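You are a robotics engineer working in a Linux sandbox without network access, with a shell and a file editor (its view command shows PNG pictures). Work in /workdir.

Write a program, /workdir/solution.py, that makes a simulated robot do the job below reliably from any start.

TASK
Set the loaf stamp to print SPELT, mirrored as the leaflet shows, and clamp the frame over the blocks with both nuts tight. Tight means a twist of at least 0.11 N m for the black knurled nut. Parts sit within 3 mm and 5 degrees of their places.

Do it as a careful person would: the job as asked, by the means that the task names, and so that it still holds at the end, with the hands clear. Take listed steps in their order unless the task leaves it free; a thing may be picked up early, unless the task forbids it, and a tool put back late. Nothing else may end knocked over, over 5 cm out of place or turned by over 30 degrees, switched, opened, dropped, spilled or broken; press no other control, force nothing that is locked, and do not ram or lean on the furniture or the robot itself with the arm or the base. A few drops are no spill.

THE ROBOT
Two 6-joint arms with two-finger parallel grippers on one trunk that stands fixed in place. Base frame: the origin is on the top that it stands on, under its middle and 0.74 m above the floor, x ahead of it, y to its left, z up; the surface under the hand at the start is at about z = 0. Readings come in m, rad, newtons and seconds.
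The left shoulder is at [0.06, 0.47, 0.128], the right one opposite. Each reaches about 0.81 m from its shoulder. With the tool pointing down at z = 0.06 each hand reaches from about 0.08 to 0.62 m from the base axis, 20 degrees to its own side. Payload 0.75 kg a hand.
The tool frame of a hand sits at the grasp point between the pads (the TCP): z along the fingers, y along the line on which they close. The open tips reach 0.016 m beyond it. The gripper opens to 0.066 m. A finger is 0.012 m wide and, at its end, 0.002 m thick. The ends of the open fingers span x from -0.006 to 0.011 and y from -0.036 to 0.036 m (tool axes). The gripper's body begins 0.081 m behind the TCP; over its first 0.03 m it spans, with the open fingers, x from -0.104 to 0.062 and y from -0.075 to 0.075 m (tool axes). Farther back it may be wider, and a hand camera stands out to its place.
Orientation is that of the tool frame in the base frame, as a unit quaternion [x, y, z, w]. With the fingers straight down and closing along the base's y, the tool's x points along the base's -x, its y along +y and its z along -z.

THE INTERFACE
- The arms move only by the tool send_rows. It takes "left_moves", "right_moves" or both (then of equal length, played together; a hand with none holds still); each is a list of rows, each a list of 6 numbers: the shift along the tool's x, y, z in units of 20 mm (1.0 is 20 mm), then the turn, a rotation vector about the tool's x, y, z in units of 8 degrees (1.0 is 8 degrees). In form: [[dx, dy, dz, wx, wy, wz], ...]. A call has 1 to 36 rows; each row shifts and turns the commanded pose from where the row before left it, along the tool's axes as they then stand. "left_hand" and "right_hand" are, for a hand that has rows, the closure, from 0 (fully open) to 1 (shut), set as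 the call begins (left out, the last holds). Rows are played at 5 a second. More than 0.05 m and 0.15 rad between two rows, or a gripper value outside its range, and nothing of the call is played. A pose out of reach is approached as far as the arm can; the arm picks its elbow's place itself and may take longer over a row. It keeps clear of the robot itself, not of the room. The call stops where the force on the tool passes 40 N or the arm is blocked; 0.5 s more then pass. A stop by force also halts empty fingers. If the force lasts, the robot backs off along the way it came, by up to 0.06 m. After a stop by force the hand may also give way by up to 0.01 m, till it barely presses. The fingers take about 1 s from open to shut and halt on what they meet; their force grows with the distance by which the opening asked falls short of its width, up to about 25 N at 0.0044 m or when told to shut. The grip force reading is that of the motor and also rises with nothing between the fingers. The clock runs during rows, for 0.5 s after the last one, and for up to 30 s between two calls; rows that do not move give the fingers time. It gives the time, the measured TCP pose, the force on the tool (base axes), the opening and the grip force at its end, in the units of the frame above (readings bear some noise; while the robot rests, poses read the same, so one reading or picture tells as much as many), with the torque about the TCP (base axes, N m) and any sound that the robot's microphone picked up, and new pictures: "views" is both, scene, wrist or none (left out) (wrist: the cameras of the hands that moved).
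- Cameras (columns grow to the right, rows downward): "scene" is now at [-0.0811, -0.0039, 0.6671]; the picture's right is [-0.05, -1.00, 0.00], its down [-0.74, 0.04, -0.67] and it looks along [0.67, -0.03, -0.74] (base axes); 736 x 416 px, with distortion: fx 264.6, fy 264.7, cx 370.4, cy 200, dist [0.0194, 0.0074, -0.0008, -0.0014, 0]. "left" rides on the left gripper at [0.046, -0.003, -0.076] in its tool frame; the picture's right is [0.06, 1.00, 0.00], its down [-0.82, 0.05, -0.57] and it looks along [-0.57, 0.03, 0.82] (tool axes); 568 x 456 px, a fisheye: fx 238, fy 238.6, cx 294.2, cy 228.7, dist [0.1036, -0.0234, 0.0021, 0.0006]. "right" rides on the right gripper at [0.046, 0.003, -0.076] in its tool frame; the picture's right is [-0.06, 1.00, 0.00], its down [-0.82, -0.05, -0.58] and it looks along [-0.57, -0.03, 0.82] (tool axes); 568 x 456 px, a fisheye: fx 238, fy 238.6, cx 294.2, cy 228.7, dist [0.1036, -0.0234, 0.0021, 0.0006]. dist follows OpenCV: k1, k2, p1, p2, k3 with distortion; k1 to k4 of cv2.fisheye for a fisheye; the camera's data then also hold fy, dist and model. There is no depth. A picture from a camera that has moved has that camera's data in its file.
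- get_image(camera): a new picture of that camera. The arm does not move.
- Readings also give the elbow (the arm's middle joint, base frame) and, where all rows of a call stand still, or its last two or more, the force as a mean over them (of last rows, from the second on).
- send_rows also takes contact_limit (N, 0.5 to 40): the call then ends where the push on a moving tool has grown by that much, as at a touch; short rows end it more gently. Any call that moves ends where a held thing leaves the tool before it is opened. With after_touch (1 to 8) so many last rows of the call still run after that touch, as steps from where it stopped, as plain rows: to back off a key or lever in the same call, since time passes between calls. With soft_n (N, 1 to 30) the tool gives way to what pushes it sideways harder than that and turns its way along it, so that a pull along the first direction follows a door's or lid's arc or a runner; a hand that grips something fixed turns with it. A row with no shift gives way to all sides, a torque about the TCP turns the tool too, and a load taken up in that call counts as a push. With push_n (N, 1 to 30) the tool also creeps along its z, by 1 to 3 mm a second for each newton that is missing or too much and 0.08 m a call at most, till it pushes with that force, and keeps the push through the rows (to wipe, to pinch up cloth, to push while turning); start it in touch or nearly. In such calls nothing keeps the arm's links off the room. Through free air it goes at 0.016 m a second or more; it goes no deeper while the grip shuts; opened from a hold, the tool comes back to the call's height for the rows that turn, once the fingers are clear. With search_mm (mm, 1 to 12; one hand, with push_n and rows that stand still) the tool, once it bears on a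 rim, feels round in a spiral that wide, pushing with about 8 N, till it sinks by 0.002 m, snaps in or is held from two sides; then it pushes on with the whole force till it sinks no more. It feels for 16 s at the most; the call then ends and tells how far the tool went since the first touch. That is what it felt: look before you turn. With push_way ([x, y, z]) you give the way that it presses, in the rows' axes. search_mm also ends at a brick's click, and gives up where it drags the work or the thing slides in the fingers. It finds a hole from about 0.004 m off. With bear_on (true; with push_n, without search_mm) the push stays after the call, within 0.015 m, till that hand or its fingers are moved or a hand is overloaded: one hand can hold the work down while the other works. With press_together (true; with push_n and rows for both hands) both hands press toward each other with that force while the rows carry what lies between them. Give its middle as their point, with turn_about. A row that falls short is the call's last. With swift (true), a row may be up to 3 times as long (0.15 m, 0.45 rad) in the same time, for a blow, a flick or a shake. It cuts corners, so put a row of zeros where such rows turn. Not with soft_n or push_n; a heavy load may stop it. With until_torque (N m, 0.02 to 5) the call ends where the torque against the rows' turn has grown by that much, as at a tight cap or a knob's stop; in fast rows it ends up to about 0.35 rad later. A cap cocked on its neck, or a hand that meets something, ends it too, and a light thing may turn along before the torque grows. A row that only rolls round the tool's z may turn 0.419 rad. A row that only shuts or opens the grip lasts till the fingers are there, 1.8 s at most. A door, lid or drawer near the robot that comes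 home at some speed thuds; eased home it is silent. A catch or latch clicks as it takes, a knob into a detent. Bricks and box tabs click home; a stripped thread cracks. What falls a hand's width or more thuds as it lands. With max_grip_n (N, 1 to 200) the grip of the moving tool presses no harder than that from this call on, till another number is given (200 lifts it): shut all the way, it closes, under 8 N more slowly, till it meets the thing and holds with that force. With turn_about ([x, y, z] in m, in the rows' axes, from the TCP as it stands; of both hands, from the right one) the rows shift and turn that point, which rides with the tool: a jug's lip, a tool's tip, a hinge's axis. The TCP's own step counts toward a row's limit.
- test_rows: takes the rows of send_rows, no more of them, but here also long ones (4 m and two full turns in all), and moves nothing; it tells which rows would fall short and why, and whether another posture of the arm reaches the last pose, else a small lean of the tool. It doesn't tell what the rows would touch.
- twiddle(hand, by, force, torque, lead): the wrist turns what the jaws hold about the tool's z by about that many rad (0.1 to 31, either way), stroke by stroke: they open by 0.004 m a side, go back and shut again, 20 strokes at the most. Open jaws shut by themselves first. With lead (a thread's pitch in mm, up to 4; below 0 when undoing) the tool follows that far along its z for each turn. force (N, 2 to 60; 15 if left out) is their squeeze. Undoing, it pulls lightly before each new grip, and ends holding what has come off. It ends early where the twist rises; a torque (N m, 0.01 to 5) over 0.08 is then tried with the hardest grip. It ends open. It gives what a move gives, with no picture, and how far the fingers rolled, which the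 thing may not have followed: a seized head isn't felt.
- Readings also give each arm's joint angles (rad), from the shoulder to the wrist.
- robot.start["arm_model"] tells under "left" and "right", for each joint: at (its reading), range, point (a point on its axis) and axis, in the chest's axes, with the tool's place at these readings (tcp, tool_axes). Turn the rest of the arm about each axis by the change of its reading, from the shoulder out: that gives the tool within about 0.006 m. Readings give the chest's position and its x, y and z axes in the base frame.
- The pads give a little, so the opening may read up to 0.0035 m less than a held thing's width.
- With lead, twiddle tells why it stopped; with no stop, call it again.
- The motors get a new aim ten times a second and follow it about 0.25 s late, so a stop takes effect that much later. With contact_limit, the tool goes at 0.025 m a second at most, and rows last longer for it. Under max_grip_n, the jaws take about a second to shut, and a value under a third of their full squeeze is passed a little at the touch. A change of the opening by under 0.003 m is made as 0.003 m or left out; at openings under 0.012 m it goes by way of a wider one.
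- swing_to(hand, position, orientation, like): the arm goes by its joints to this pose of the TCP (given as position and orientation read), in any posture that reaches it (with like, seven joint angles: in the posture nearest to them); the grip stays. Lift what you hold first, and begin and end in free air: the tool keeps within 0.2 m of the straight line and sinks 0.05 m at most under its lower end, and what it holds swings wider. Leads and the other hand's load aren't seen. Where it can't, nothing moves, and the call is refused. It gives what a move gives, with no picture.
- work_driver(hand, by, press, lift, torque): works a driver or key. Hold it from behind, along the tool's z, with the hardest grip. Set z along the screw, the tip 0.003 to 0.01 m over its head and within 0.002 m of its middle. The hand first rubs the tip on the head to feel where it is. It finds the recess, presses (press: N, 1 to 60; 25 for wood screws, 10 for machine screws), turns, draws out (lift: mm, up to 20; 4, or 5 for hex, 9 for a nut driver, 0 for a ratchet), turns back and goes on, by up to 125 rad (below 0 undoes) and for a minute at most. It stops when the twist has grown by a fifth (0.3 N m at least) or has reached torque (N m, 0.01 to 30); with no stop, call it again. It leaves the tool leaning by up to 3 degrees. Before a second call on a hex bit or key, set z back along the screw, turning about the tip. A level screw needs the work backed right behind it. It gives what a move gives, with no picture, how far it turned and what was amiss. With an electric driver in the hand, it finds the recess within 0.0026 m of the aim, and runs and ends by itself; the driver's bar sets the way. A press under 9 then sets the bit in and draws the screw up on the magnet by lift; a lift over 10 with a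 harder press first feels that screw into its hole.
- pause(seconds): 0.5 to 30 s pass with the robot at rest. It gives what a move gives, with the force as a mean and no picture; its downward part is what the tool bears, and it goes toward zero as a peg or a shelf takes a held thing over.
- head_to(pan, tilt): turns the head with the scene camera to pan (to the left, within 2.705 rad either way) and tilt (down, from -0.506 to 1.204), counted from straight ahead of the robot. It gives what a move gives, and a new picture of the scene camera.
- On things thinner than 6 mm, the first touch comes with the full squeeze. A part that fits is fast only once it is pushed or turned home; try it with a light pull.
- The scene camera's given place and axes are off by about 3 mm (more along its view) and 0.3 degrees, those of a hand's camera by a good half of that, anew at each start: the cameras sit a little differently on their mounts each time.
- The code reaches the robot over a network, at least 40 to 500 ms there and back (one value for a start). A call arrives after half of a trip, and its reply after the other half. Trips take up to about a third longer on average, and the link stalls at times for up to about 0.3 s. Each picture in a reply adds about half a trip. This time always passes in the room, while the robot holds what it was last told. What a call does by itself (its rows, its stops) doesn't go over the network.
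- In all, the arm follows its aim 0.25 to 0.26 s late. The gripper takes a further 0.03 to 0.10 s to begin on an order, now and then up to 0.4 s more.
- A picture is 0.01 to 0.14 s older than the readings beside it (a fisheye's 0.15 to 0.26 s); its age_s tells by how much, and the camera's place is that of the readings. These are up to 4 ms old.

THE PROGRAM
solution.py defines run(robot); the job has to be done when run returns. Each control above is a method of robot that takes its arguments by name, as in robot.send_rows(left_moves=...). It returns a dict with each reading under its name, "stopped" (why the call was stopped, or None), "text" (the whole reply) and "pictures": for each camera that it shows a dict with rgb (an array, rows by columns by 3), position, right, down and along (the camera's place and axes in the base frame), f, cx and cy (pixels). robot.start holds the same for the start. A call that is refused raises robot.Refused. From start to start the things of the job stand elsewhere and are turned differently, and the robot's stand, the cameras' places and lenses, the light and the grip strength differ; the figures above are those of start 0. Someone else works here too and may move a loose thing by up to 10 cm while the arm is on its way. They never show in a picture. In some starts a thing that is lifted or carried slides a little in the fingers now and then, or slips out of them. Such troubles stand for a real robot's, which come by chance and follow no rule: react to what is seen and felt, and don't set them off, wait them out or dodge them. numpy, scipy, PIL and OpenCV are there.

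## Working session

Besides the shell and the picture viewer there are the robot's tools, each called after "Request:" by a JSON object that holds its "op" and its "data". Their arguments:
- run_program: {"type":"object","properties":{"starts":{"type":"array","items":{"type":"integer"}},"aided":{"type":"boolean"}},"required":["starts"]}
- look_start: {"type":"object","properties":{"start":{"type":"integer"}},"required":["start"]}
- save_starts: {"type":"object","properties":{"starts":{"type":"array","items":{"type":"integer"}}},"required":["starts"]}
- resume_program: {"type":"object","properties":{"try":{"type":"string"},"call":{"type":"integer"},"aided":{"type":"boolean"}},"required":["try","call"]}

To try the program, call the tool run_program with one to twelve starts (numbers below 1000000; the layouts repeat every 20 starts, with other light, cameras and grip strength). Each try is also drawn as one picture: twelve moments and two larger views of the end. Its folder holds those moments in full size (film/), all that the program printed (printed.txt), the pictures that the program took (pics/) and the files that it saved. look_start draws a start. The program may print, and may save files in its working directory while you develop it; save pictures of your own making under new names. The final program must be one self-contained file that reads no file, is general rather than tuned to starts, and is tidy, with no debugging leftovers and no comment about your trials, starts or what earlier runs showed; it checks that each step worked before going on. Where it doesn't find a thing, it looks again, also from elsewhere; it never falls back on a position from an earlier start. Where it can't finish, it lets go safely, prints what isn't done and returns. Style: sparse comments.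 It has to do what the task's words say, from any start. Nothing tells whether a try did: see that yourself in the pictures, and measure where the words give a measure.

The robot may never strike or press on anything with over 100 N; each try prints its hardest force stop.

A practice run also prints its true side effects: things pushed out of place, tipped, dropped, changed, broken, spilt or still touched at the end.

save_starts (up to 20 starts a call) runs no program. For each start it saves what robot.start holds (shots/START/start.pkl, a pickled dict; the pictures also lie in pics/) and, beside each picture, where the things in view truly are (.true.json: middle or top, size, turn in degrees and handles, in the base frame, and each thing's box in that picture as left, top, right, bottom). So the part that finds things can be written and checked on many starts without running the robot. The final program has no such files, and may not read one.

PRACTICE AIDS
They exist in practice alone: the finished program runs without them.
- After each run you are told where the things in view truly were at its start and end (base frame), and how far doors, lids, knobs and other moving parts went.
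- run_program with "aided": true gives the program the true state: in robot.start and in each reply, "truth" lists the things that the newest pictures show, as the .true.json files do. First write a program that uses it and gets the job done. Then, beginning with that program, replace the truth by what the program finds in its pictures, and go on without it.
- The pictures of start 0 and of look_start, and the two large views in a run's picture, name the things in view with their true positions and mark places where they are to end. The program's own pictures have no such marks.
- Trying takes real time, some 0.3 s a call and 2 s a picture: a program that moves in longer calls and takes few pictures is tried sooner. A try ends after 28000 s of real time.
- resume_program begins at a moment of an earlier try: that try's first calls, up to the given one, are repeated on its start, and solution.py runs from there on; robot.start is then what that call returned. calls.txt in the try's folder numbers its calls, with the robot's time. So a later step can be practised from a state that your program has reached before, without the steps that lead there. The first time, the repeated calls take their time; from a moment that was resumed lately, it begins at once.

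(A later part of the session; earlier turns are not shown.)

```bash
cd /workdir && cat src/f_job.py
```

```text
# ---------------------------------------------------------------- the job

TRAVEL_HEIGHT = 122 * MM
LEAST_LIFT = 110 * MM
STROKE = 70 * DEG
THREAD_START = 5.5 * MM
NUT_OPENING = 32 * MM
TIGHT = 0.14  # N m; a stop on torque comes somewhat later than told

# Heights over a part's place: of the highest rim on which it may catch, and at which it comes to rest.
RIMS = {'block': (POCKET_DEPTH, 0), 'frame': (BLOCK_TOP + 2 * MM - POCKET_DEPTH, 0),
        'nut': (STUD_TOP - FRAME_TOP, THREAD_START)}
NUDGES = np.array([(0, 0), (0, 0), (1.2, 0), (-1.2, 0), (0, 1), (0, -1), (2.2, 0), (-2.2, 0), (0, 0)]) * MM


class Grip:
    """One way to hold a thing: the tool's pose in the thing's axes."""

    def __init__(self, width, height, turn, lean, past=0.0, along=0.0, cost=0.0):
        self.width, self.turn, self.lean = width * MM, turn, lean
        self.opening = min(self.width + 10 * MM, FULL_OPENING)
        self.points = hand_points(self.opening)
        self.tool = (shift(along * MM, 0, height * MM) @ spin(EZ, turn * DEG) @ spin(EY, -lean * DEG) @ DOWN
                     @ shift(*EZ * past * MM - TIP))
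        self.cost = cost


GRIPS = {
    'block': [Grip(24 if turn % 180 else 30, 23, turn, lean, past, cost=0.2 * (7 - past))
              for turn in (0, 180, 90, 270) for lean in (0, 10, 20, -15, 30, -30, 45, -45, 55, -55) for past in (7, 1)]
             + [Grip(width, height, turn + half, lean * sign, 3) for half in (0, 180) for sign in (-1, 1)
                for width, height, turn, leans in ((24, 20, 90, (70, 90, 110)), (24, 14, 90, (135, 145, 155)),
                                                   (30, 24, 0, (70, 90)), (38, 7, 0, (110, 135))) for lean in leans],
    'frame': [Grip(54, 0.3 + 5 * np.sin(abs(lean) * DEG), turn, lean, along=along, cost=abs(along) / 8)
              for turn in (0, 180) for lean in (0, 10, 15, 20, 25, 30, 35, -15, -30)
              for along in (0, -12, 12, -30, 30)],
    'nut': [Grip(26, 1.5 + 5 * np.sin(abs(lean) * DEG), turn, lean, past=3 * (abs(lean) > 30))
            for turn in range(0, 360, 30) for lean in (0, 15, -15, 30, -30, 45, -45, 55, -55)],
}

# How a block may lie on its way to standing upright: on an end or on a side.
LYING = [resting('block', spin(axis, angle * DEG)) for axis, angle in ((EX, 100), (EX, -100), (EY, 90), (EY, -90))]
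RELAY_COST = 2.8


def sits(thing, place):
    """Whether the part lies at this place; the blocks leave a frame that is down no play along the row."""
    d = inv(place) @ thing.pose
    across = abs(d[1, 3]) if thing.kind == 'frame' else norm(d[:2, 3])
    turned = 0 if thing.kind == 'nut' else abs(yaw_of(d))
    return (across < 2.5 * MM and -3 * MM < d[2, 3] < RIMS[thing.kind][1] + 3 * MM
            and tilt_of(d) < (1.5 if thing.kind == 'frame' else 7) * DEG and turned < 5 * DEG)


class Job:
    def __init__(self, robot):
        self.robot = robot
        self.arms = [Arm(robot, 'left'), Arm(robot, 'right')]
        self.board = self.leaflet = self.stock = None
        self.loose, self.parked, self.tight = [], set(), set()
        self.last_seen, self.prepared = {}, False

    # ---- what stands where

    def things(self, but=None):
        fitted = [part.at(self.stock.pose @ part.pose) for part in self.stock.parts.values()] if self.stock else []
        return [t for t in [self.board, self.leaflet, self.stock] + self.loose + fitted if t and t is not but]

    def occluders(self, thing):
        return [t for t in self.things() if t.kind not in ('board', 'leaflet')
                and (t.kind != thing.kind or t.kind in ('block', 'nut') and gap(t.pose, thing.pose) > 15 * MM)]

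    def room(self, tool, points, but=None):
        """How much room the hand keeps from everything, beyond what it should."""
        world = apply(tool, points[:, :3])
        near = [t for t in self.things(but) if t.kind not in ('block', 'nut') or gap(t.pose, tool) < 0.2]
        return (np.min([world[:, 2]] + [t.distance(world) for t in near], 0) - points[:, 3]).min()

    # ---- getting about

    def travel(self, arm, goal, picture=False):
        """Takes the hand up, across and down to the goal, with the other arm out of the way."""
        for other in self.arms:
            if other is not arm and not other.held:
                self.park(other)
        self.parked.discard(arm)
        return self.cross(arm, goal, picture)

    def cross(self, arm, goal, picture=False):
        tops = [apply(t.pose, hull_points(t.kind))[:, 2].max() + 0.045 for t in self.loose]
        height = max([0.16 if self.last_seen and not arm.held else TRAVEL_HEIGHT] + tops)
        here, way = arm.tool(), []
        if gap(here, goal) > 0.012 or norm(rotvec(inv(here) @ goal)) > 0.2:
            for end in (here, goal):
                lifts = [shift(z=z) @ end for z in np.arange(height - end[2, 3], 0.008, -0.008)]
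                way += [m for m in lifts if arm.joints_for(m) is not None][:1]
        return arm.move(*way, goal, picture=picture, opening=None if arm.held else FULL_OPENING)

    def park(self, arm):
        if arm not in self.parked:
            self.cross(arm, shift(0.25, 0.38 * arm.side, 0.19) @ DOWN)
            self.parked.add(arm)

    def look(self, arm, point, distance, yaw=0.0, lean=0.0):
        """A picture of the point from the hand's camera, leaning as far as is needed; None if out of reach."""
        away = unit((point - arm.points[1]) * [1, 1, 0])
        for more in np.arange(0, 45, 5) * DEG:
            tool = (shift(*point) @ spin(np.cross(away, EZ), more) @ spin(EZ, yaw) @ spin(EY, -lean) @ DOWN
                    @ shift(-0.035, 0, -distance))
            if arm.reaches(tool) and self.room(tool, hand_points(FULL_OPENING)) > 5 * MM and tool[2, 3] > 0.1:
                return self.travel(arm, tool, picture=True)
        return None

    def arm_at(self, point):
        return self.arms[int(point[1] < 0)]

    # ---- finding things

    def scene(self, tilt=0.95, pan=0.0):
        for arm in self.arms:
            self.park(arm)
        picture = self.robot.head_to(pan=pan, tilt=tilt)['pictures']['scene']
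        return View(picture, camera_pose(picture))

    def scenes(self):
        return (self.scene(tilt, pan) for pan, tilt in ((0, 0.95), (0.25, 0.85), (-0.25, 0.85)))

    def find_furniture(self):
        for view in self.scenes():
            board, contrast = spot_outline(view, 'board', (0.38, 0, BOARD_TOP), (0.15, 0.3),
                                           np.arange(-116, -63, 2) * DEG)
            if contrast > 0.2:
                self.board = fit(board, [view], spread(10, 0.01, 0.01, 2), (3, 2, 2))[0]
                middle = apply(self.board.pose, [0, 0.2, -BOARD_TOP])
                leaflet, contrast = spot_outline(view, 'leaflet', middle, (0.05, 0.45),
                                                 yaw_of(self.board.pose) + np.arange(-20, 21, 2) * DEG)
                if contrast > 0.12:
                    self.leaflet = leaflet.at(leaflet.pose @ spin(EX, -28 * DEG))
                if self.find_stock(view):
                    return
        raise Trouble('the board and the stock are not in sight')

    def find_stock(self, view):
        stock, contrast = spot_outline(view, 'stock', apply(self.board.pose, EZ * STOCK_HEIGHT), (0.16, 0.3),
                                       np.arange(-180, 0, 3) * DEG)
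        stock = fit(stock, [view], spread(10, 0.01, 0.01, 3), (4, 4, 2))[0]
        if self.stock and self.stock.parts:
            mark = stock.pose[:3, 0] @ self.stock.pose[:3, 0]
        else:
            mark = triangle_contrast(view, stock)
        if contrast < 0.1 or abs(mark) < 0.25:
            return False
        self.stock = (self.stock or stock).at(stock.pose @ spin(EZ, np.pi * (mark < 0)))
        return True

    def see_stock(self, view, others=(), wobble=0.0):
        """Fits the stock in a hand's picture whose direction may be off by wobble; None if it isn't there."""
        others = self.occluders(self.stock) + list(others)
        turns = itertools.product((0, -wobble, wobble), repeat=2) if wobble else [(0, 0)]
        starts = [view.camera @ pose(turn=(a, b, 0)) @ inv(view.camera) @ self.stock.pose for a, b in turns]
        loose, reaches = (spread(20, 10, 5, 6), (16, 12, 8, 5, 3, 2, 2)) if wobble else (spread(4, 2, 0.7, 2), (6, 4, 3, 2, 2))
        stock, share, count = max(
            (fit(self.stock.at(start), [view], loose, reaches, others) for start in starts), key=lambda f: f[1])
        dbg('stock', self, view, stock, share, count)  #dbg
        return stock if share > 0.5 and count > 40 else None

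    def follow_stock(self, view, others=()):
        """Brings the stock's pose up to date from a hand's picture; gives it as seen."""
        stock = self.see_stock(view, others) or self.see_stock(view, others, 4 * DEG)
        if not stock or tilt_of(stock.pose) > 3 * DEG:
            raise Trouble('the stock is not where it was')
        self.stock.pose = levelled(stock.pose, self.stock.pose[2, 3])
        return stock.pose

    def calibrate(self, arm):
        """Learns the arm's errors from pictures of the stock taken in different postures."""
        row = self.stock.pose[:3, 0] * np.sign(self.stock.pose[1, 0]) * arm.side
        inward = np.arctan2(-row[1], -row[0])
        across = inward + arm.side * np.pi / 2
        for out, distance, yaw, lean in ((0.08, 0.12, across, 0), (0.08, 0.1, across, 30), (0.11, 0.11, inward, 30),
                                         (0.04, 0.07, inward, 0), (0.06, 0.08, across + arm.side * 1.3, 0),
                                         (0.12, 0.08, across, -10), (0.09, 0.09, (inward + across) / 2, 15)):
            if len(arm.sightings) == 5:
                return
            view = self.look(arm, self.stock.pose[:3, 3] + row * out, distance, yaw, lean * DEG)
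            stock = view and self.see_stock(view, wobble=3.5 * DEG / (1 + len(arm.sightings)))
            if stock:
                arm.learn(view, stock.pose, self.stock.pose)
        if len(arm.sightings) < 3:
            raise Trouble('the %s hand cannot make out the stock' % arm.hand)

    def remember(self, thing, score):
        thing.score = score
        rivals = [t for t in self.loose if t.kind == thing.kind
                  and (t.kind == 'frame' or norm(t.middle() - thing.middle()) < 18 * MM)]
        if all(t.score < score for t in rivals):
            self.loose = [t for t in self.loose if t not in rivals] + [thing]

    def forget(self, thing, lost=True):
        self.loose = [t for t in self.loose if t is not thing]
        if lost:
            self.last_seen[thing.kind, thing.glyph] = thing.middle()

    def notice(self, view):
        """Takes note of the blocks and nuts that stand upright on the board."""
        for score, thing in spot_blocks(view, BOARD_TOP) + spot_nuts(view, BOARD_TOP):
            clear = all(t.distance(thing.middle()) > 9 * MM for t in self.things() if t.kind in ('stock', 'frame'))
            if clear and within(apply(inv(self.board.pose), thing.middle()), 0.42, 0.17):
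                self.remember(thing, score)

    def look_down(self, point):
        view = self.look(self.arm_at(point), np.r_[point[:2], 0.042], 0.115, yaw_of(self.board.pose) + np.pi / 2, 10 * DEG)
        if view:
            self.notice(view)
        return view

    def examine(self, kind, point):
        """Looks at a spot from several sides for a part that may lie any way up."""
        over_stock = within(apply(inv(self.stock.pose), point), 0.16, 0.065)
        point = np.r_[point[:2], 0.065 if over_stock else 0.03]
        arms = sorted(self.arms, key=lambda arm: arm is not self.arm_at(point))
        views = (self.look(arm, point, 0.13 if kind == 'frame' else 0.09,
                           np.arctan2(*(point - arm.points[1])[1::-1]) + turn * DEG, lean * DEG) for arm in arms
                 for turn, lean in ((85, 40), (0, 45), (0, -10), (-85, 40), (-50, 20), (50, 20), (0, 15)))
        views = list(itertools.islice(filter(None, views), 4))
        thing = len(views) > 1 and spot_stray(views, kind, point, self.board, self.things(self.board))
        dbg('examined', self, kind, point, views, thing)  #dbg
        if thing:
            self.remember(thing, 1.0)

    def search(self, kind, start, enough):
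        """Looks for parts of this kind at the start, if there is one, then all over the board and around it."""
        rounds = [apply(self.board.pose, grid(along, ahead, 0.03).reshape(-1, 3)) for along, ahead in (
            ((-0.28, -0.09, 0.09, 0.28), (-0.08, 0.04, 0.16)), ((-0.4, -0.2, 0, 0.2, 0.4), (-0.19, -0.03, 0.09, 0.22)))]
        tried = []
        for points in rounds if start is None else [[start]] + rounds:
            views = []
            for point in sorted(points, key=lambda p: p[1] if start is None else norm(p - start)):
                views.append(self.look_down(point))
                if enough():
                    return
            spots = [spot for view in filter(None, views)
                     for spot in stray_spots(view, kind, self.board, self.things(self.board))]
            dbg('spots', [(round(float(s), 2), (p * 1e3).round()) for s, p in spots])  #dbg
            for _, spot in sorted(spots, key=lambda s: -s[0])[:5] + [(0, start)] * (len(points) == 1):
                if all(norm((spot - other)[:2]) > 0.03 for other in tried):
                    tried.append(spot)
                    self.examine(kind, spot)
                    if enough():
                        return

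    def find(self, kind, glyph, count, near):
        """The handiest of the so many loose parts of this kind, or a fallen block that may be one of them."""
        def known(glyph):
            return [t for t in self.loose if t.kind == kind and t.glyph == glyph]

        def enough():
            return len(known(glyph)) >= count or glyph and known(None)

        if not enough():
            self.search(kind, self.last_seen.get((kind, glyph)), enough)
        self.last_seen.pop((kind, glyph), None)
        choice = known(glyph) if len(known(glyph)) >= count else known(None) or known(glyph)
        if not choice:
            raise Trouble('the %s is not in sight' % (glyph + ' block' if glyph else kind))
        return min(choice, key=lambda t: norm(t.middle() - near) - (t.score > 0.85))

    # ---- taking and putting

    def effort(self, arm, grip, place, thing):
        """What it costs to hold the thing at this place with this grip; None if it can't be done."""
        tool = place @ grip.tool
        if tool[2, 2] > -0.45 or abs(tool[2, 1]) > 0.5:
            return None
        if not (arm.reaches(tool) and arm.reaches(shift(z=max(LEAST_LIFT - tool[2, 3], 0.02)) @ tool)):
            return None
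        room = self.room(tool, grip.points, thing)
        return None if room < -4 * MM else max(0, -room) / MM * 2.5 + tilt_of(DOWN @ tool) / (20 * DEG) + grip.cost / 2

    def holds(self, thing, place, ways):
        """Those of the ways, each an arm and a grip, in which the thing can be held at this place, with their costs."""
< truncated lines 283-372 >
...each_down(self, arm, tool, opening, within=1.2 * MM):
        arm.move(shift(z=0.024) @ tool, opening=opening)
        arm.settle(shift(z=0.024) @ tool, 2 * MM, 4 * MM)
        arm.move(tool, speed=0.012, free=False)
        if arm.miss(tool)[2] > 7 * MM:
            raise Trouble('something is under the fingers')
        arm.settle(tool, within, 1.2 * MM)

    def let_go(self, arm, opening, picture=False):
        arm.fingers(opening)
        arm.held = None
        return arm.move(shift(z=0.04) @ arm.tool(), speed=0.015, picture=picture)

    def check_hold(self, arm):
        if arm.held and arm.width < arm.grip.width - 8 * MM:
            thing, arm.held = arm.held, None
            self.forget(thing.at(arm.tool() @ thing.pose))
            raise Trouble('the %s slipped from the fingers' % thing.kind)

    def put_down(self, arm, place):
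        thing, tool = arm.held, place @ inv(arm.held.pose)
        self.travel(arm, shift(z=0.012) @ tool)
        self.check_hold(arm)
        arm.move(shift(z=-1.5 * MM) @ tool, speed=0.006, free=False)
        self.let_go(arm, arm.grip.opening)
        if thing.glyph or thing.kind != 'block':
            self.remember(thing.at(place), 0.9)

    def fetch(self, name, kind, glyph, count, goals, fits):
        """Gets the part into a hand that can put it at one of the goals; gives the arm and the goal.

        A part that is found sitting at a goal stays there, and no arm is given.
        """
        for _ in range(6):
            places = [self.stock.pose @ goal for goal in goals]
            thing = self.find(kind, glyph, count, places[0][:3, 3])
            for goal, place in zip(goals, places):
                if thing.glyph == glyph and sits(thing, place):
                    self.forget(thing, lost=False)
                    self.stock.parts[name] = thing.at(goal)
                    return None, goal
            arm, grip, place, final = self.plan(thing, places, fits)
            dbg('plan', self, thing, arm, grip, place, final)  #dbg
            self.take(arm, thing, grip)
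            if final:
                return arm, inv(self.stock.pose) @ place
            self.put_down(arm, place)
            self.last_seen[kind, glyph] = place[:3, 3]
        raise Trouble('the %s could not be brought within reach' % kind)

    def see_held(self, arm, view):
        """Measures how the thing lies in the fingers."""
        held = arm.held.at(view.tool @ arm.held.pose)
        blocks = [t for t in self.things() if t.kind == 'block']
        if held.kind != 'frame':
            view = View(view.picture, view.camera, view.tool)
        free, reaches = (spread(3, 0.2, 1, 0.01), (8, 5, 4, 4)) if held.kind == 'nut' else (
            np.multiply(spread(3, 3, 3, 1), [0.1 if held.kind == 'frame' else 1, 0.25, 1, 0.33, 1, 1]), (8, 5, 3, 2, 2))
        slid = [held.at(shift(z=-d * MM) @ held.pose) for d in ((0,) if held.kind == 'nut' else (0, 4, 8))]
        seen, share, _ = max((fit(start, [view], free, reaches, blocks) for start in slid), key=lambda f: f[1])
        dbg('held', self, view, held, seen, share)  #dbg
        if likeness(view, seen) < 0.6 if held.kind == 'block' else share < 0.35:
            raise Trouble('the %s in the hand is not made out' % held.kind)
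        arm.held = seen.at(inv(view.tool) @ seen.pose)
        return seen

    def aim(self, arm, view, goal):
        """Measures the held thing and the stock in one picture; gives the tool's pose that joins them."""
        self.check_hold(arm)
        return self.follow_stock(view, [self.see_held(arm, view)]) @ goal @ inv(arm.held.pose)

    def see_frame_end(self, arm, view):
        """The hand that holds the frame can't see how far along the row it is, so the other one looks."""
        other = self.arms[arm is self.arms[0]]
        frame = arm.held.at(view.tool @ arm.held.pose)
        stock = self.follow_stock(view, [frame])
        for side in filter(None, self.overviews(0.22 * other.side * np.sign(stock[1, 0]), other)):
            seen = self.see_stock(side, [frame], 1.5 * DEG)
            if seen:
                start = frame.at(seen.pose @ inv(stock) @ frame.pose)
                found = fit(start, [side], [5 * MM] + spread(0.5, 0.5, 0.2, 0.2)[1:], (10, 7, 4, 2, 2))[0]
                dbg('side', self, side, start, found, seen)  #dbg
                if shows_end(side, found):
                    arm.held.pose = arm.held.pose @ shift((inv(start.pose) @ found.pose)[0, 3])
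                    return

    def lower(self, arm, goal):
        """Brings the held part over its place and down; where it catches, it is lifted and aimed afresh."""
        rim, rest = RIMS[arm.held.kind]
        for nudge in NUDGES:
            tool = self.stock.pose @ goal @ inv(arm.held.pose)
            tool = self.aim(arm, self.travel(arm, shift(z=0.044) @ tool, picture=True), goal)
            arm.settle(shift(z=0.04) @ tool, 2 * MM, 6 * MM)
            view = arm.move(shift(z=rim + 4 * MM) @ tool, speed=0.01, picture=True)
            if arm.held.kind == 'frame':
                self.see_frame_end(arm, view)
            if arm.held.kind != 'nut':
                tool = self.aim(arm, view, goal)
            aimed = shift(*self.stock.pose[:2, :2] @ nudge) @ tool
            arm.settle(shift(z=rim + 3 * MM) @ aimed, 0.6 * MM)
            dbg('hover', self, arm, tool)  #dbg
            for height in sorted({max(rim - 14 * MM, rest - 2.5 * MM), rest - 2.5 * MM}, reverse=True):
                arm.move(shift(z=height) @ aimed, speed=0.004, free=False)
                dbg('hover', self, arm, tool)  #dbg
                if arm.miss(tool)[2] > (height + 4 * MM if height > rest else rest + 2 * MM):
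                    break
            else:
                return
            arm.move(shift(z=rim + 5 * MM) @ aimed, speed=0.006, free=False)
        raise Trouble('the %s does not go into its place' % arm.held.kind)

    def confirm(self, names, views):
        """Makes sure that these parts sit at their places; any that no view shows there counts as lost."""
        for view in filter(None, views):
            stock = self.see_stock(view)
            for name in list(names) if stock else ():
                part = self.stock.parts[name]
                seen = self.see(part.at(stock.pose @ part.pose), view)
                dbg('seated', self, name, seen, stock.pose @ part.pose)  #dbg
                if seen and sits(seen, stock.pose @ part.pose):
                    names.remove(name)
            if not names:
                return
        for part in map(self.stock.parts.pop, names):
            self.forget(part.at(self.stock.pose @ part.pose))
        raise Trouble('the %s does not sit right' % part.kind)

    def overviews(self, along=0.0, arm=None):
        """Pictures of the row from its near side and from above."""
        point = apply(self.stock.pose, EX * along)
        across = np.arctan2(*self.stock.pose[1::-1, 1] * np.sign(self.stock.pose[0, 1]))
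        return (self.look(arm or self.arm_at(point), point, 0.1, across, lean * DEG) for lean in (30, 0))

    def release(self, arm, name, goal):
        self.stock.parts[name] = arm.held.at(goal)
        view = self.let_go(arm, arm.grip.opening, picture=True)
        self.confirm([name], itertools.chain([view], self.overviews(goal[0, 3])))

    # ---- the steps

    def prepare(self):
        if not self.stock:
            self.find_furniture()
        for arm in self.arms:
            self.calibrate(arm)
            for point in apply(self.board.pose, grid([-0.28 * arm.side], (-0.07, 0.04, 0.15), 0.03)[:, 0]):
                self.look_down(point)
        beyond = self.stock.pose[:3, 3] + self.board.pose[:3, 1] * 0.12
        self.search('frame', beyond, lambda: any(t.kind == 'frame' for t in self.loose))
        self.prepared = True
        dbg('survey', self)  #dbg

    def set_block(self, k, glyph):
        goals = [shift(k * PITCH, 0, -POCKET_DEPTH) @ spin(EZ, turn) for turn in (0, np.pi)[:1 + (glyph == 'S')]]
        count = sum(g == glyph and pocket not in self.stock.parts for pocket, g in SETTING)
        arm, goal = self.fetch(k, 'block', glyph, count, goals,
                               lambda _, grip, __: grip.turn % 180 == 0 and 0 <= grip.lean <= 30)
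        if arm:
            self.lower(arm, goal)
            self.release(arm, k, goal)

    def set_frame(self):
        if ('frame', None) not in self.last_seen:
            self.confirm([k for k, _ in SETTING], self.overviews())
        arm, goal = self.fetch('frame', 'frame', None, 1, [shift(), spin(EZ, np.pi)], lambda *_: True)
        if arm:
            self.lower(arm, goal)
            self.release(arm, 'frame', goal)

    def suits_stud(self, arm, tool):
        """Upright, the fingers across the row and clear of the blocks, the wrist free to turn."""
        along = tool[:3, 0] @ self.stock.pose[:3, 0]
        q = arm.joints_for(tool) if abs(along) > 0.99 and tool[2, 2] < -0.99 else None
        return q is not None and abs(q[5]) < arm.limits[5, 1] - STROKE

    def set_nut(self, end):
        name, seat = ('nut', end), shift(end * STUD_X, 0, FRAME_TOP)
        if name not in self.stock.parts:
            arm, goal = self.fetch(name, 'nut', None, 2 - len(self.tight),
                                   [seat @ spin(EZ, turn * DEG) for turn in range(0, 360, 30)],
                                   lambda arm, _, tool: self.suits_stud(arm, tool))
            if arm:
                self.lower(arm, goal)
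                arm.roll(STROKE / 2, 0.12)
                self.stock.parts[name], arm.held = arm.held.at(goal), None
                arm.roll(-STROKE / 2, 0.3, wait=3, opening=NUT_OPENING)
        self.tighten(*self.straddle(end))
        for view in filter(None, self.overviews(end * STUD_X)):
            nut = Thing('nut', self.follow_stock(view) @ seat)
            seen, share, _ = fit(nut, [view], spread(0.4, 5, 0.01, 0.01), (10, 6, 4, 4), self.occluders(nut))
            dbg('nutdown', self, view, seen, share, nut)  #dbg
            if share > 0.5 and seen.pose[2, 3] < nut.pose[2, 3] + 2.5 * MM:
                self.tight.add(end)
                return
        raise Trouble('the nut is not down on the frame')

    def straddle(self, end):
        """Brings open fingers down on both sides of the nut on this stud."""
        def tool_at(stock, turn):
            return stock @ shift(end * STUD_X, 0, FRAME_TOP + 5 * MM) @ spin(EZ, turn) @ DOWN @ shift(z=-TIP[2])

        ways = [(arm, turn) for arm in self.arms for turn in (0, np.pi)
                if self.suits_stud(arm, tool_at(self.stock.pose, turn))
                and arm.reaches(shift(z=0.04) @ tool_at(self.stock.pose, turn))]
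        if not ways:
            raise Trouble('the nut cannot be reached')
        arm, turn = min(ways, key=lambda way: way[0] in self.parked)
        view = self.travel(arm, shift(z=0.04) @ tool_at(self.stock.pose, turn), picture=True)
        stock = self.follow_stock(view)
        self.confirm([('nut', end)], itertools.chain([view], self.overviews(end * STUD_X)))
        tool = tool_at(stock, turn)
        if gap(arm.tool(), tool) > 0.012:
            self.travel(arm, shift(z=0.04) @ tool)
        self.reach_down(arm, tool, NUT_OPENING + 4 * MM, 0.8 * MM)
        return arm, tool

    def tighten(self, arm, tool):
        """Runs the nut down in short strokes that keep the fingers off the blocks, then draws it tight."""
        def turned():
            return yaw_of(inv(tool) @ arm.tool())

        stops = 0
        for _ in range(55):
            if stops or norm(arm.miss(tool) * [1, 1, 0.6]) > 2 * MM:
                arm.fingers(NUT_OPENING)
                arm.settle(tool @ spin(EZ, turned()), 1.2 * MM, 2.5 * MM)
            arm.roll(-STROKE / 2 - turned(), 0.4, wait=3, opening=NUT_OPENING)
            free = arm.roll(STROKE, 0.14, wait=4, opening=0, until_torque=TIGHT)
            dbg('stroke', self, arm, tool)  #dbg
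            if abs(arm.width - 2 * NUT_RADIUS) > 3 * MM:
                raise Trouble('the fingers missed the nut')
            stops = 0 if free else stops + 1
            if stops > 1 and abs(arm.torque()) > TIGHT + 0.08 or stops == 4:
                self.let_go(arm, NUT_OPENING)
                return
        raise Trouble('the nut does not get tight')

    # ---- the whole

    def recover(self, failures):
        """Frees the hands; after several failures the stock is looked for anew."""
        for arm in self.arms:
            try:
                self.check_hold(arm)
            except Trouble as trouble:
                print(trouble)
            if arm.held:
                self.set_aside(arm)
            elif failures and arm.tool()[2, 3] < 0.1:
                self.let_go(arm, min(max(arm.width + 4 * MM, 32 * MM), FULL_OPENING))
        if failures % 3 == 2 and self.stock:
            self.find_stock(self.scene())

    def set_aside(self, arm):
        thing = arm.held.at(arm.tool() @ arm.held.pose)
        turns = [spin(EZ, yaw_of(thing.pose) + turn * DEG) for turn in (0, 30, -30, 90, -90)]
        for place in (place for turn in turns for place in self.free_places(thing, turn, thing.pose[:2, 3])):
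            if self.effort(arm, arm.grip, place, thing) is not None and self.room(place @ arm.grip.tool, arm.grip.points) > -MM:
                return self.put_down(arm, place)
        raise Trouble('there is no room to put the %s down' % thing.kind)

    def steps_left(self):
        parts = self.stock.parts if self.stock else {}
        steps = [('finding the parts', self.prepared, self.prepare)]
        steps += [('the %s block in pocket %d' % (glyph, k + 4), k in parts, functools.partial(self.set_block, k, glyph))
                  for k, glyph in SETTING]
        steps += [('the frame', 'frame' in parts, self.set_frame)]
        steps += [('the %s nut' % which, end in self.tight, functools.partial(self.set_nut, end))
                  for which, end in (('first', 1), ('second', -1))]
        return [(name, step) for name, done, step in steps if not done]

    def attempt(self, step, failures):
        try:
            self.recover(failures)
            step()
            return True
        except (Trouble, self.robot.Refused) as trouble:
            print(trouble)
            return False

    def work(self):
        failures = collections.Counter()
        while self.steps_left() and max(failures.values(), default=0) < 10:
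            name, step = self.steps_left()[0]
            if not self.attempt(step, failures[name]):
                failures[name] += 1
            else:  #dbg
                dbg('checkpoint', self, str(len(self.steps_left())))  #dbg
        any(self.attempt(lambda: list(map(self.park, self.arms)), 0) for _ in range(3))
        left = [name for name, _ in self.steps_left()]
        print('Not done: ' + ', '.join(left) if left else 'The stamp is set and clamped.')


def run(robot):
    Job(robot).work()
```

```bash
cd /workdir && sed -n 278,376p src/f_job.py
```

```text
        room = self.room(tool, grip.points, thing)
        return None if room < -4 * MM else max(0, -room) / MM * 2.5 + tilt_of(DOWN @ tool) / (20 * DEG) + grip.cost / 2

    def holds(self, thing, place, ways):
        """Those of the ways, each an arm and a grip, in which the thing can be held at this place, with their costs."""
        costs = {way: self.effort(*way, place, thing) for way in ways}
        return {way: cost for way, cost in costs.items() if cost is not None}

    def free_places(self, thing, turn, near):
        """Places on the board with room for the thing when it is turned so, the nearest first."""
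        cells = apply(self.board.pose, grid(np.arange(-0.36, 0.37, 0.02), np.arange(-0.135, 0.14, 0.02)).reshape(-1, 3))
        points = apply(turn, hull_points(thing.kind)[::3]) + cells[:, None]
        room = np.min([t.distance(points) for t in self.things(thing) if t is not self.board], (0, 2))
        cells = cells[(room > 25 * MM) & within(apply(inv(self.board.pose), points), 0.405, 0.16).all(1)]
        return [shift(*cell) @ turn for cell in cells[np.argsort(norm(cells[:, :2] - near))]]

    def stopovers(self, thing, rests):
        turns = [spin(EZ, yaw_of(self.board.pose) + a * DEG) @ rest for rest in rests for a in range(0, 360, 45)]
        return [place for turn in turns for y in (0, 0.18, -0.18) for place in self.free_places(thing, turn, (0.26, y))[:1]]

    def plan(self, thing, goals, fits):
        """The arm, grip and place of the next move, and whether that place is one of the goals."""
        def cheapest(takes, puts):
            moves = [(takes[way] + cost + self.preference(thing, way[1], place), *way, place)
                     for place, holds in puts for way, cost in holds.items() if way in takes]
            return min(moves, key=lambda move: move[0], default=(np.inf,))

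        def relay(takes):
            return cheapest(takes, [(place, {way: cost + rest + RELAY_COST
                                             for way, cost in self.holds(thing, place, takes).items()})
                                    for place, rest in onward if rest < np.inf])

        ways = list(itertools.product(self.arms, GRIPS[thing.kind]))
        takes = self.holds(thing, thing.pose, ways)
        puts = [(goal, self.holds(thing, goal, [w for w in ways if fits(*w, goal @ w[1].tool)])) for goal in goals]
        last = {way: cost for _, holds in puts for way, cost in holds.items()}
        if not takes or not last:
            raise Trouble('the %s cannot be reached' % thing.kind)
        direct = cheapest(takes, puts if thing.glyph or thing.kind != 'block' else [])
        if direct[0] < min(takes.values()) + min(last.values()) + RELAY_COST:
            return *direct[1:], True
        onward = [(place, cheapest(self.holds(thing, place, last), puts)[0]) for place in self.stopovers(thing, [shift()])]
        best = min(direct, relay(takes), key=lambda move: move[0])
        if best[0] < np.inf:
            return *best[1:], best is direct
        firsts = [cheapest(takes, [(place, self.holds(thing, place, takes))])
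                  for place in self.stopovers(thing, LYING if thing.kind == 'block' else [])]
        for first in sorted(firsts, key=lambda move: move[0]):
            if first[0] < np.inf and relay(self.holds(thing, first[3], ways))[0] < 30:
                return *first[1:], False
        raise Trouble('there is no way to bring the %s to its place' % thing.kind)

    def preference(self, thing, grip, place):
        """A little is added for turning on the way, and where the camera would look away from the stock."""
        tool = place @ grip.tool
        return (0.1 * abs(yaw_of(inv(thing.pose) @ place))
                + 0.3 * (tool[:2, 0] @ (self.stock.pose[:2, 3] - tool[:2, 3]) > 0))

    def see(self, thing, view):
        """Fits a thing where it is believed to lie; None if it isn't there."""
        others = self.occluders(thing)
        if thing.kind == 'block':
            seen, share, _ = fit(thing, [view], spread(6, 3, 3, 8) if thing.glyph else spread(2, 2, 2, 2),
                                 (7, 4, 3, 2, 2), others)
            good = likeness(view, seen) > 0.75 if thing.glyph else share > 0.45
        elif thing.kind == 'nut':
            seen, share, _ = fit(thing, [view], spread(8, 0.1, 0.01, 0.01) if tilt_of(thing.pose) < 5 * DEG
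                                 else spread(2, 2, 1, 0.01), (10, 6, 4, 4), others)
            good = share > 0.5 and is_black(view, seen)
        else:
            seen, share, _ = fit(thing, [view], spread(3, 1.5, 0.5, 2), (9, 6, 4, 2, 2), others)
            good = share > 0.6
        dbg('see', self, view, seen, share, good)  #dbg
        return seen if good else None

    def take(self, arm, thing, grip):
        """Looks at the thing from close above and grips it."""
        view = self.travel(arm, shift(z=0.055) @ thing.pose @ grip.tool, picture=True)
        seen = self.see(thing, view)
        self.forget(thing)
        if not seen or gap(seen.pose, thing.pose) > 0.01 or thing.kind == 'frame' and not shows_end(view, seen):
            self.notice(view)
            raise Trouble('the %s is not where it was' % thing.kind)
        thing.pose = levelled(seen.pose) if tilt_of(seen.pose) < 2 * DEG else seen.pose
        self.reach_down(arm, thing.pose @ grip.tool, grip.opening)
        arm.fingers(0)
        dbg('grip', self, arm, thing, thing.pose @ grip.tool)  #dbg
        if not -4 * MM < arm.width - grip.width < 2 * MM:
            self.let_go(arm, grip.opening)
            raise Trouble('the fingers missed the %s' % thing.kind)
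        del self.last_seen[thing.kind, thing.glyph]
        arm.held, arm.grip = thing.at(inv(arm.tool()) @ thing.pose), grip
        arm.held.pose[1, 3] -= arm.held.middle()[1]

    def reach_down(self, arm, tool, opening, within=1.2 * MM):
        arm.move(shift(z=0.024) @ tool, opening=opening)
        arm.settle(shift(z=0.024) @ tool, 2 * MM, 4 * MM)
        arm.move(tool, speed=0.012, free=False)
        if arm.miss(tool)[2] > 7 * MM:
```

```bash
cd /workdir && cat src/e_arm.py src/a_geometry.py
```

```text
# ---------------------------------------------------------------- the arms

JOINTS = [0, 1, 3, 4, 5, 6]
FULL_OPENING = 66 * MM
WRIST_BACK = 0.2
PLANNED_REACH = 0.591
GREATEST_REACH = 0.602
TIP = np.array([2, 0, 17]) * MM
DOWN = spin(EY, np.pi)
ROW_UNITS = np.repeat([20 * MM, 8 * DEG], 3)


class Arm:
    """Moves one hand by its joints, allowing for their friction and for the errors of their readings."""

    def __init__(self, robot, hand):
        self.robot, self.hand, self.side = robot, hand, 1 if hand == 'left' else -1
        model = robot.start['arm_model'][hand]
        self.axes = unit(np.array(model['axis'])[JOINTS])
        self.points = np.array(model['point'])[JOINTS] + robot.start['chest position']
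        self.zero, self.limits = np.array(model['at'])[JOINTS], np.array(model['range'])[JOINTS]
        self.end = pose(np.add(model['tcp'], robot.start['chest position']),
                        Rotation.from_matrix(np.transpose(model['tool_axes'])).as_matrix())
        self.mount = inv(self.read_pose(robot.start)) @ camera_pose(robot.start['pictures'][hand])
        self.errors = np.zeros(15)  # joint readings, place of the shoulder, seat of the camera
        self.bias, self.drag = np.zeros(6), np.zeros(6)
        self.sightings, self.held, self.grip, self.command = [], None, None, None
        self.note(robot.start)

    def chain(self, q):
        """The tool's pose by the model, and how it moves with each joint."""
        m, axes, points = np.eye(4), [], []
        for axis, point, angle in zip(self.axes, self.points, q - self.zero):
            axes.append(m[:3, :3] @ axis)
            points.append(apply(m, point))
            r = cv2.Rodrigues(axis * angle)[0]
            m = m @ pose(point - r @ point, r)
        m = m @ self.end
        return m, np.c_[np.cross(axes, m[:3, 3] - points), axes].T

    def tool(self, q=None, errors=None):
        errors = self.errors if errors is None else errors
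        return shift(*errors[6:9]) @ self.chain((self.q if q is None else q) + errors[:6])[0]

    def camera(self, q, errors):
        return self.tool(q, errors) @ pose(errors[9:12], errors[12:]) @ self.mount

    def joints_for(self, goal, near=None, reach=GREATEST_REACH):
        """The joint readings at which the tool truly has this pose, or None."""
        goal = shift(*-self.errors[6:9]) @ goal
        if not 0.83 - reach < norm(apply(goal, -EZ * WRIST_BACK) - self.points[1]) < reach:
            return None
        q = (self.zero if near is None else near) + self.errors[:6]
        for _ in range(25):
            m, slopes = self.chain(q)
            roll = yaw_of(inv(m) @ goal)
            q[5] += roll * np.sign(slopes[3:, 5] @ m[:3, 2])
            error = np.r_[goal[:3, 3] - m[:3, 3], rotvec(goal @ inv(m @ spin(EZ, roll)))]
            if norm(error) < 2e-6:
                q -= self.errors[:6]
                if near is None:
                    q[5] = (q[5] + np.pi) % (2 * np.pi) - np.pi
                room = np.minimum(q - self.limits[:, 0], self.limits[:, 1] - q).min()
                return q if room > (0.1 if reach < GREATEST_REACH else 0.01) and q[4] > 0.2 else None
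            step = np.linalg.solve(slopes, error)
            q += step * min(1, 0.4 / np.abs(step).max())
        return None

    def reaches(self, goal):
        return self.joints_for(goal, reach=PLANNED_REACH) is not None

    def read_pose(self, reply):
        return pose(reply[self.hand + '_position'], Rotation.from_quat(reply[self.hand + '_orientation']).as_matrix())

    def note(self, reply):
        """Takes in a reply; the pose reading is finer than the joint readings and sharpens them."""
        self.reply, self.width = reply, reply[self.hand + '_width']
        q = np.array(reply[self.hand + '_joint angles'])[JOINTS]
        (m, slopes), read = self.chain(q), self.read_pose(reply)
        weights = np.repeat([6, 1], 3)
        error = np.r_[read[:3, 3] - m[:3, 3], rotvec(read @ inv(m))] * weights
        self.q = q + np.linalg.lstsq(np.vstack([slopes * weights[:, None], np.eye(6)]),
                                     np.r_[error, np.zeros(6)], rcond=None)[0]

    def lead(self, q, way):
        """By how much the command must lead the joints to move them this way (0 leaves them at rest)."""
        lever = norm((apply(self.chain(q)[0], -EZ * WRIST_BACK) - self.points[1])[:2])
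        sag = np.array([0, 4.5 - 65 * lever, -4, 0, 0, 0]) * 1e-3
        friction = np.array([2, 6.5 + 29 * lever, 6.8, 3, 3, 3]) * 1e-3
        return sag + self.bias + way * (friction + self.drag)

    def take_command(self):
        """Makes the commanded pose a known one, as is needed at first and after a stop."""
        m = self.chain(self.q + self.lead(self.q, 0))[0]
        self.note(self.robot.swing_to(hand=self.hand, position=m[:3, 3].tolist(),
                                      orientation=Rotation.from_matrix(m[:3, :3]).as_quat().tolist(),
                                      like=list(self.reply[self.hand + '_joint angles'])))
        self.command = m

    def send(self, commands, picture=False, opening=None, **options):
        if self.command is None:
            self.take_command()
        rows = []
        for goal in commands:
            step = twist(inv(self.command) @ goal)
            for left in range(int(max(norm(step[:3]) / 0.047, norm(step[3:]) / 0.145)) + 1, 0, -1):
                step = twist(inv(self.command) @ goal) / left
                rows.append((step / ROW_UNITS).tolist())
                self.command = self.command @ pose(step[:3], step[3:])
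        while rows:
            batch, rows = rows[:36], rows[36:]
            if picture and not rows:
                options['views'] = 'wrist'
            if not self.play(batch, opening, **options):
                raise Trouble('the %s arm stopped: %s' % (self.hand, self.reply['stopped'] or 'out of reach'))

    def play(self, rows, opening=None, **options):
        """Sends rows as they are and tells whether all were played."""
        if opening is not None:
            options[self.hand + '_hand'] = float(np.clip(1 - opening / FULL_OPENING, 0, 1))
        command, self.command = self.command, None
        self.note(self.robot.send_rows(**{self.hand + '_moves': rows}, **options))
        if self.reply['stopped'] or 'out of reach' in self.reply['text']:
            return False
        self.command = command
        return True

    def roll(self, angle, step, wait=0, rest=0, **options):
        """Turns the wrist alone, with so many still rows before and after."""
        count = int(np.ceil(abs(angle) / step))
        if self.command is not None:
            self.command = self.command @ spin(EZ, angle)
        still, turning = [[0] * 6], [[0] * 5 + [angle / count / ROW_UNITS[5]]]
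        return self.play(still * wait + turning * count + still * rest, **options)

    def torque(self):
        return self.reply[self.hand + '_ft_torque'][2]

    def line(self, start, goal, speed):
        """Joint readings along a straight way of the tool."""
        end = self.joints_for(goal, start if norm(rotvec(inv(self.tool(start)) @ goal)) < 0.1 else None)
        if end is None:
            raise Trouble('a place is out of the %s arm\'s reach' % self.hand)
        a, b = self.tool(start)[:3, 3], goal[:3, 3]
        turn = max(norm(rotvec(inv(self.tool(start)) @ goal)), abs(end - start)[5] - abs(end - start)[0])
        count, path = int(max(norm(b - a) / speed, turn / 0.13)) + 1, []
        for t in np.arange(1, count) / count:
            q = start + (end - start) * t
            on_line = self.joints_for(pose(a + (b - a) * t, self.tool(q)[:3, :3]), q)
            path.append(q if on_line is None else on_line)
        return path + [end]

    def move(self, *goals, speed=0.03, free=True, picture=False, **options):
        """Takes the tool through the goals; moves through free air also teach the joints' friction."""
        commands, q, way = [], self.q, np.zeros(6)
        for goal in goals:
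            start, path = q, self.line(q, goal, speed)
            moving = np.abs(np.array(path) - start).max(0) > 4e-4
            for point in path + path[-1:]:
                way = np.where(np.abs(point - q) > 1e-5, np.sign(point - q), way) * moving
                commands.append(self.chain(point + self.lead(point, way))[0])
                q = point
        self.send(commands + commands[-1:] * 2 + [self.chain(q + self.lead(q, 0))[0]], picture, **options)
        short = np.clip(q - self.q, -0.02, 0.02) * np.abs(way)
        dbg('move', self, q, way, free)  #dbg
        if free:
            self.bias += 0.2 * short
            self.drag = np.clip(self.drag + 0.08 * short * way, -0.003, 0.01)
        return self.view() if picture else None

    def miss(self, goal, point=TIP):
        return apply(self.tool(), point) - apply(goal, point)

    def settle(self, goal, within=0.7 * MM, height=2 * MM, speed=0.015):
        """Moves to the goal and goes on correcting till the fingertips are there."""
        for _ in range(6):
            miss = self.miss(goal)
            if norm(miss[:2]) < within and abs(miss[2]) < height and norm(rotvec(inv(goal) @ self.tool())) < 8 * within:
                return
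            self.move(goal, speed=speed)

    def fingers(self, opening, rows=4):
        if self.command is None:
            self.take_command()
        self.send([self.command] * rows, opening=opening)

    def view(self):
        picture = (self.reply['pictures'] or self.robot.get_image(camera=self.hand)['pictures'])[self.hand]
        return View(picture, self.camera(self.q, self.errors), self.tool(), self.width)

    def learn(self, view, seen, true):
        """Refits the arm's errors to one more picture in which a thing of known pose was seen."""
        self.sightings.append((self.q, inv(view.camera) @ seen, true))
        expected = np.r_[[0.012] * 3, [0.06] * 3, [0.012] * 3, [0.0025] * 3, [0.004] * 3]

        def misfit(errors):
            return np.concatenate([errors / expected] + [
                twist(inv(true) @ self.camera(q, errors) @ seen) / spread(0.3, 0.5, 0.2, 0.12)
                for q, seen, true in self.sightings])

        self.errors = least_squares(misfit, self.errors, x_scale=expected, loss='soft_l1', f_scale=2).x
        dbg('learn', self, misfit(self.errors)[15:])  #dbg


def hand_points(opening):
    """Points over the fingers and the gripper's body, each with the room that it should keep."""
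    rows = []
    for h in np.r_[0:40:4, 40:70:8] * MM:
        for x in np.linspace(-4 * MM - 0.5 * h, 8 * MM + 0.3 * h, 5):
            for y in (opening / 2, opening / 2 + 2 * MM + 0.37 * h):
                rows += [(x, side * y, TIP[2] - h, 0.5 * MM + 0.08 * h) for side in (-1, 1)]
    for z in (-0.081, -0.14):
        rows += [(*p, 8 * MM) for p in grid(np.linspace(-0.104, 0.062, 10), np.linspace(-0.075, 0.075, 9), z).reshape(-1, 3)]
    rows += [(x, y, -0.068, 5 * MM) for x in (0.03, 0.046, 0.062) for y in (-0.015, 0, 0.015)]
    return np.array(rows)

"""Sets the loaf stamp to print SPELT and clamps the frame over the blocks with both nuts."""
import collections
import copy
import functools
import itertools

import cv2
import numpy as np
from scipy.ndimage import gaussian_filter, map_coordinates
from scipy.optimize import least_squares
from scipy.spatial.transform import Rotation

MM = 0.001
DEG = np.pi / 180
EX, EY, EZ = np.eye(3)


class Trouble(Exception):
    """A step did not work; the job looks at things afresh."""


# ---------------------------------------------------------------- geometry

def pose(position=(0, 0, 0), turn=(0, 0, 0)):
    m = np.eye(4)
    turn = np.asarray(turn, float)
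    m[:3, :3] = turn if turn.ndim == 2 else cv2.Rodrigues(turn)[0]
    m[:3, 3] = position
    return m


def shift(x=0.0, y=0.0, z=0.0):
    return pose((x, y, z))


def spin(axis, angle):
    return pose(turn=np.asarray(axis) * angle)


def inv(m):
    return pose(-m[:3, :3].T @ m[:3, 3], m[:3, :3].T)


def apply(m, points):
    return np.asarray(points, float) @ m[:3, :3].T + m[:3, 3]


def rotvec(r):
    return Rotation.from_matrix(r[:3, :3]).as_rotvec()


def twist(m):
    return np.r_[m[:3, 3], rotvec(m)]


def yaw_of(m):
    return np.arctan2(m[1, 0] - m[0, 1], m[0, 0] + m[1, 1])


def tilt_of(m):
    return np.arccos(np.clip(m[2, 2], -1, 1))


def levelled(m, z=None):
    return pose((m[0, 3], m[1, 3], m[2, 3] if z is None else z), EZ * yaw_of(m))


def norm(v):
    return np.linalg.norm(v, axis=-1)


def unit(v):
    return v / (norm(v)[..., None] + 1e-12)


def gap(a, b):
    return norm(a[:2, 3] - b[:2, 3])


def grid(xs, ys, z=0.0):
    x, y = np.meshgrid(xs, ys)
    return np.stack([x, y, np.full(x.shape, z)], -1)


def box(x, y, z0, z1, at=0.0):
    """A box as its middle and half sizes; the arguments are in mm."""
    return np.array([[at, 0, (z0 + z1) / 2], [x, y, (z1 - z0) / 2]]) * MM


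def box_distance(points, b):
    d = np.abs(points - b[0]) - b[1]
    return norm(np.maximum(d, 0)) + np.minimum(d.max(-1), 0)


def hidden(points, eye, b, grow):
    """Which points the box hides from the eye."""
    way = eye - points
    way = np.where(np.abs(way) < 1e-9, 1e-9, way)
    t0, t1 = (b[0] - b[1] - grow - points) / way, (b[0] + b[1] + grow - points) / way
    return np.maximum(np.minimum(t0, t1).max(-1), 0) < np.minimum(np.maximum(t0, t1).min(-1), 1)
```

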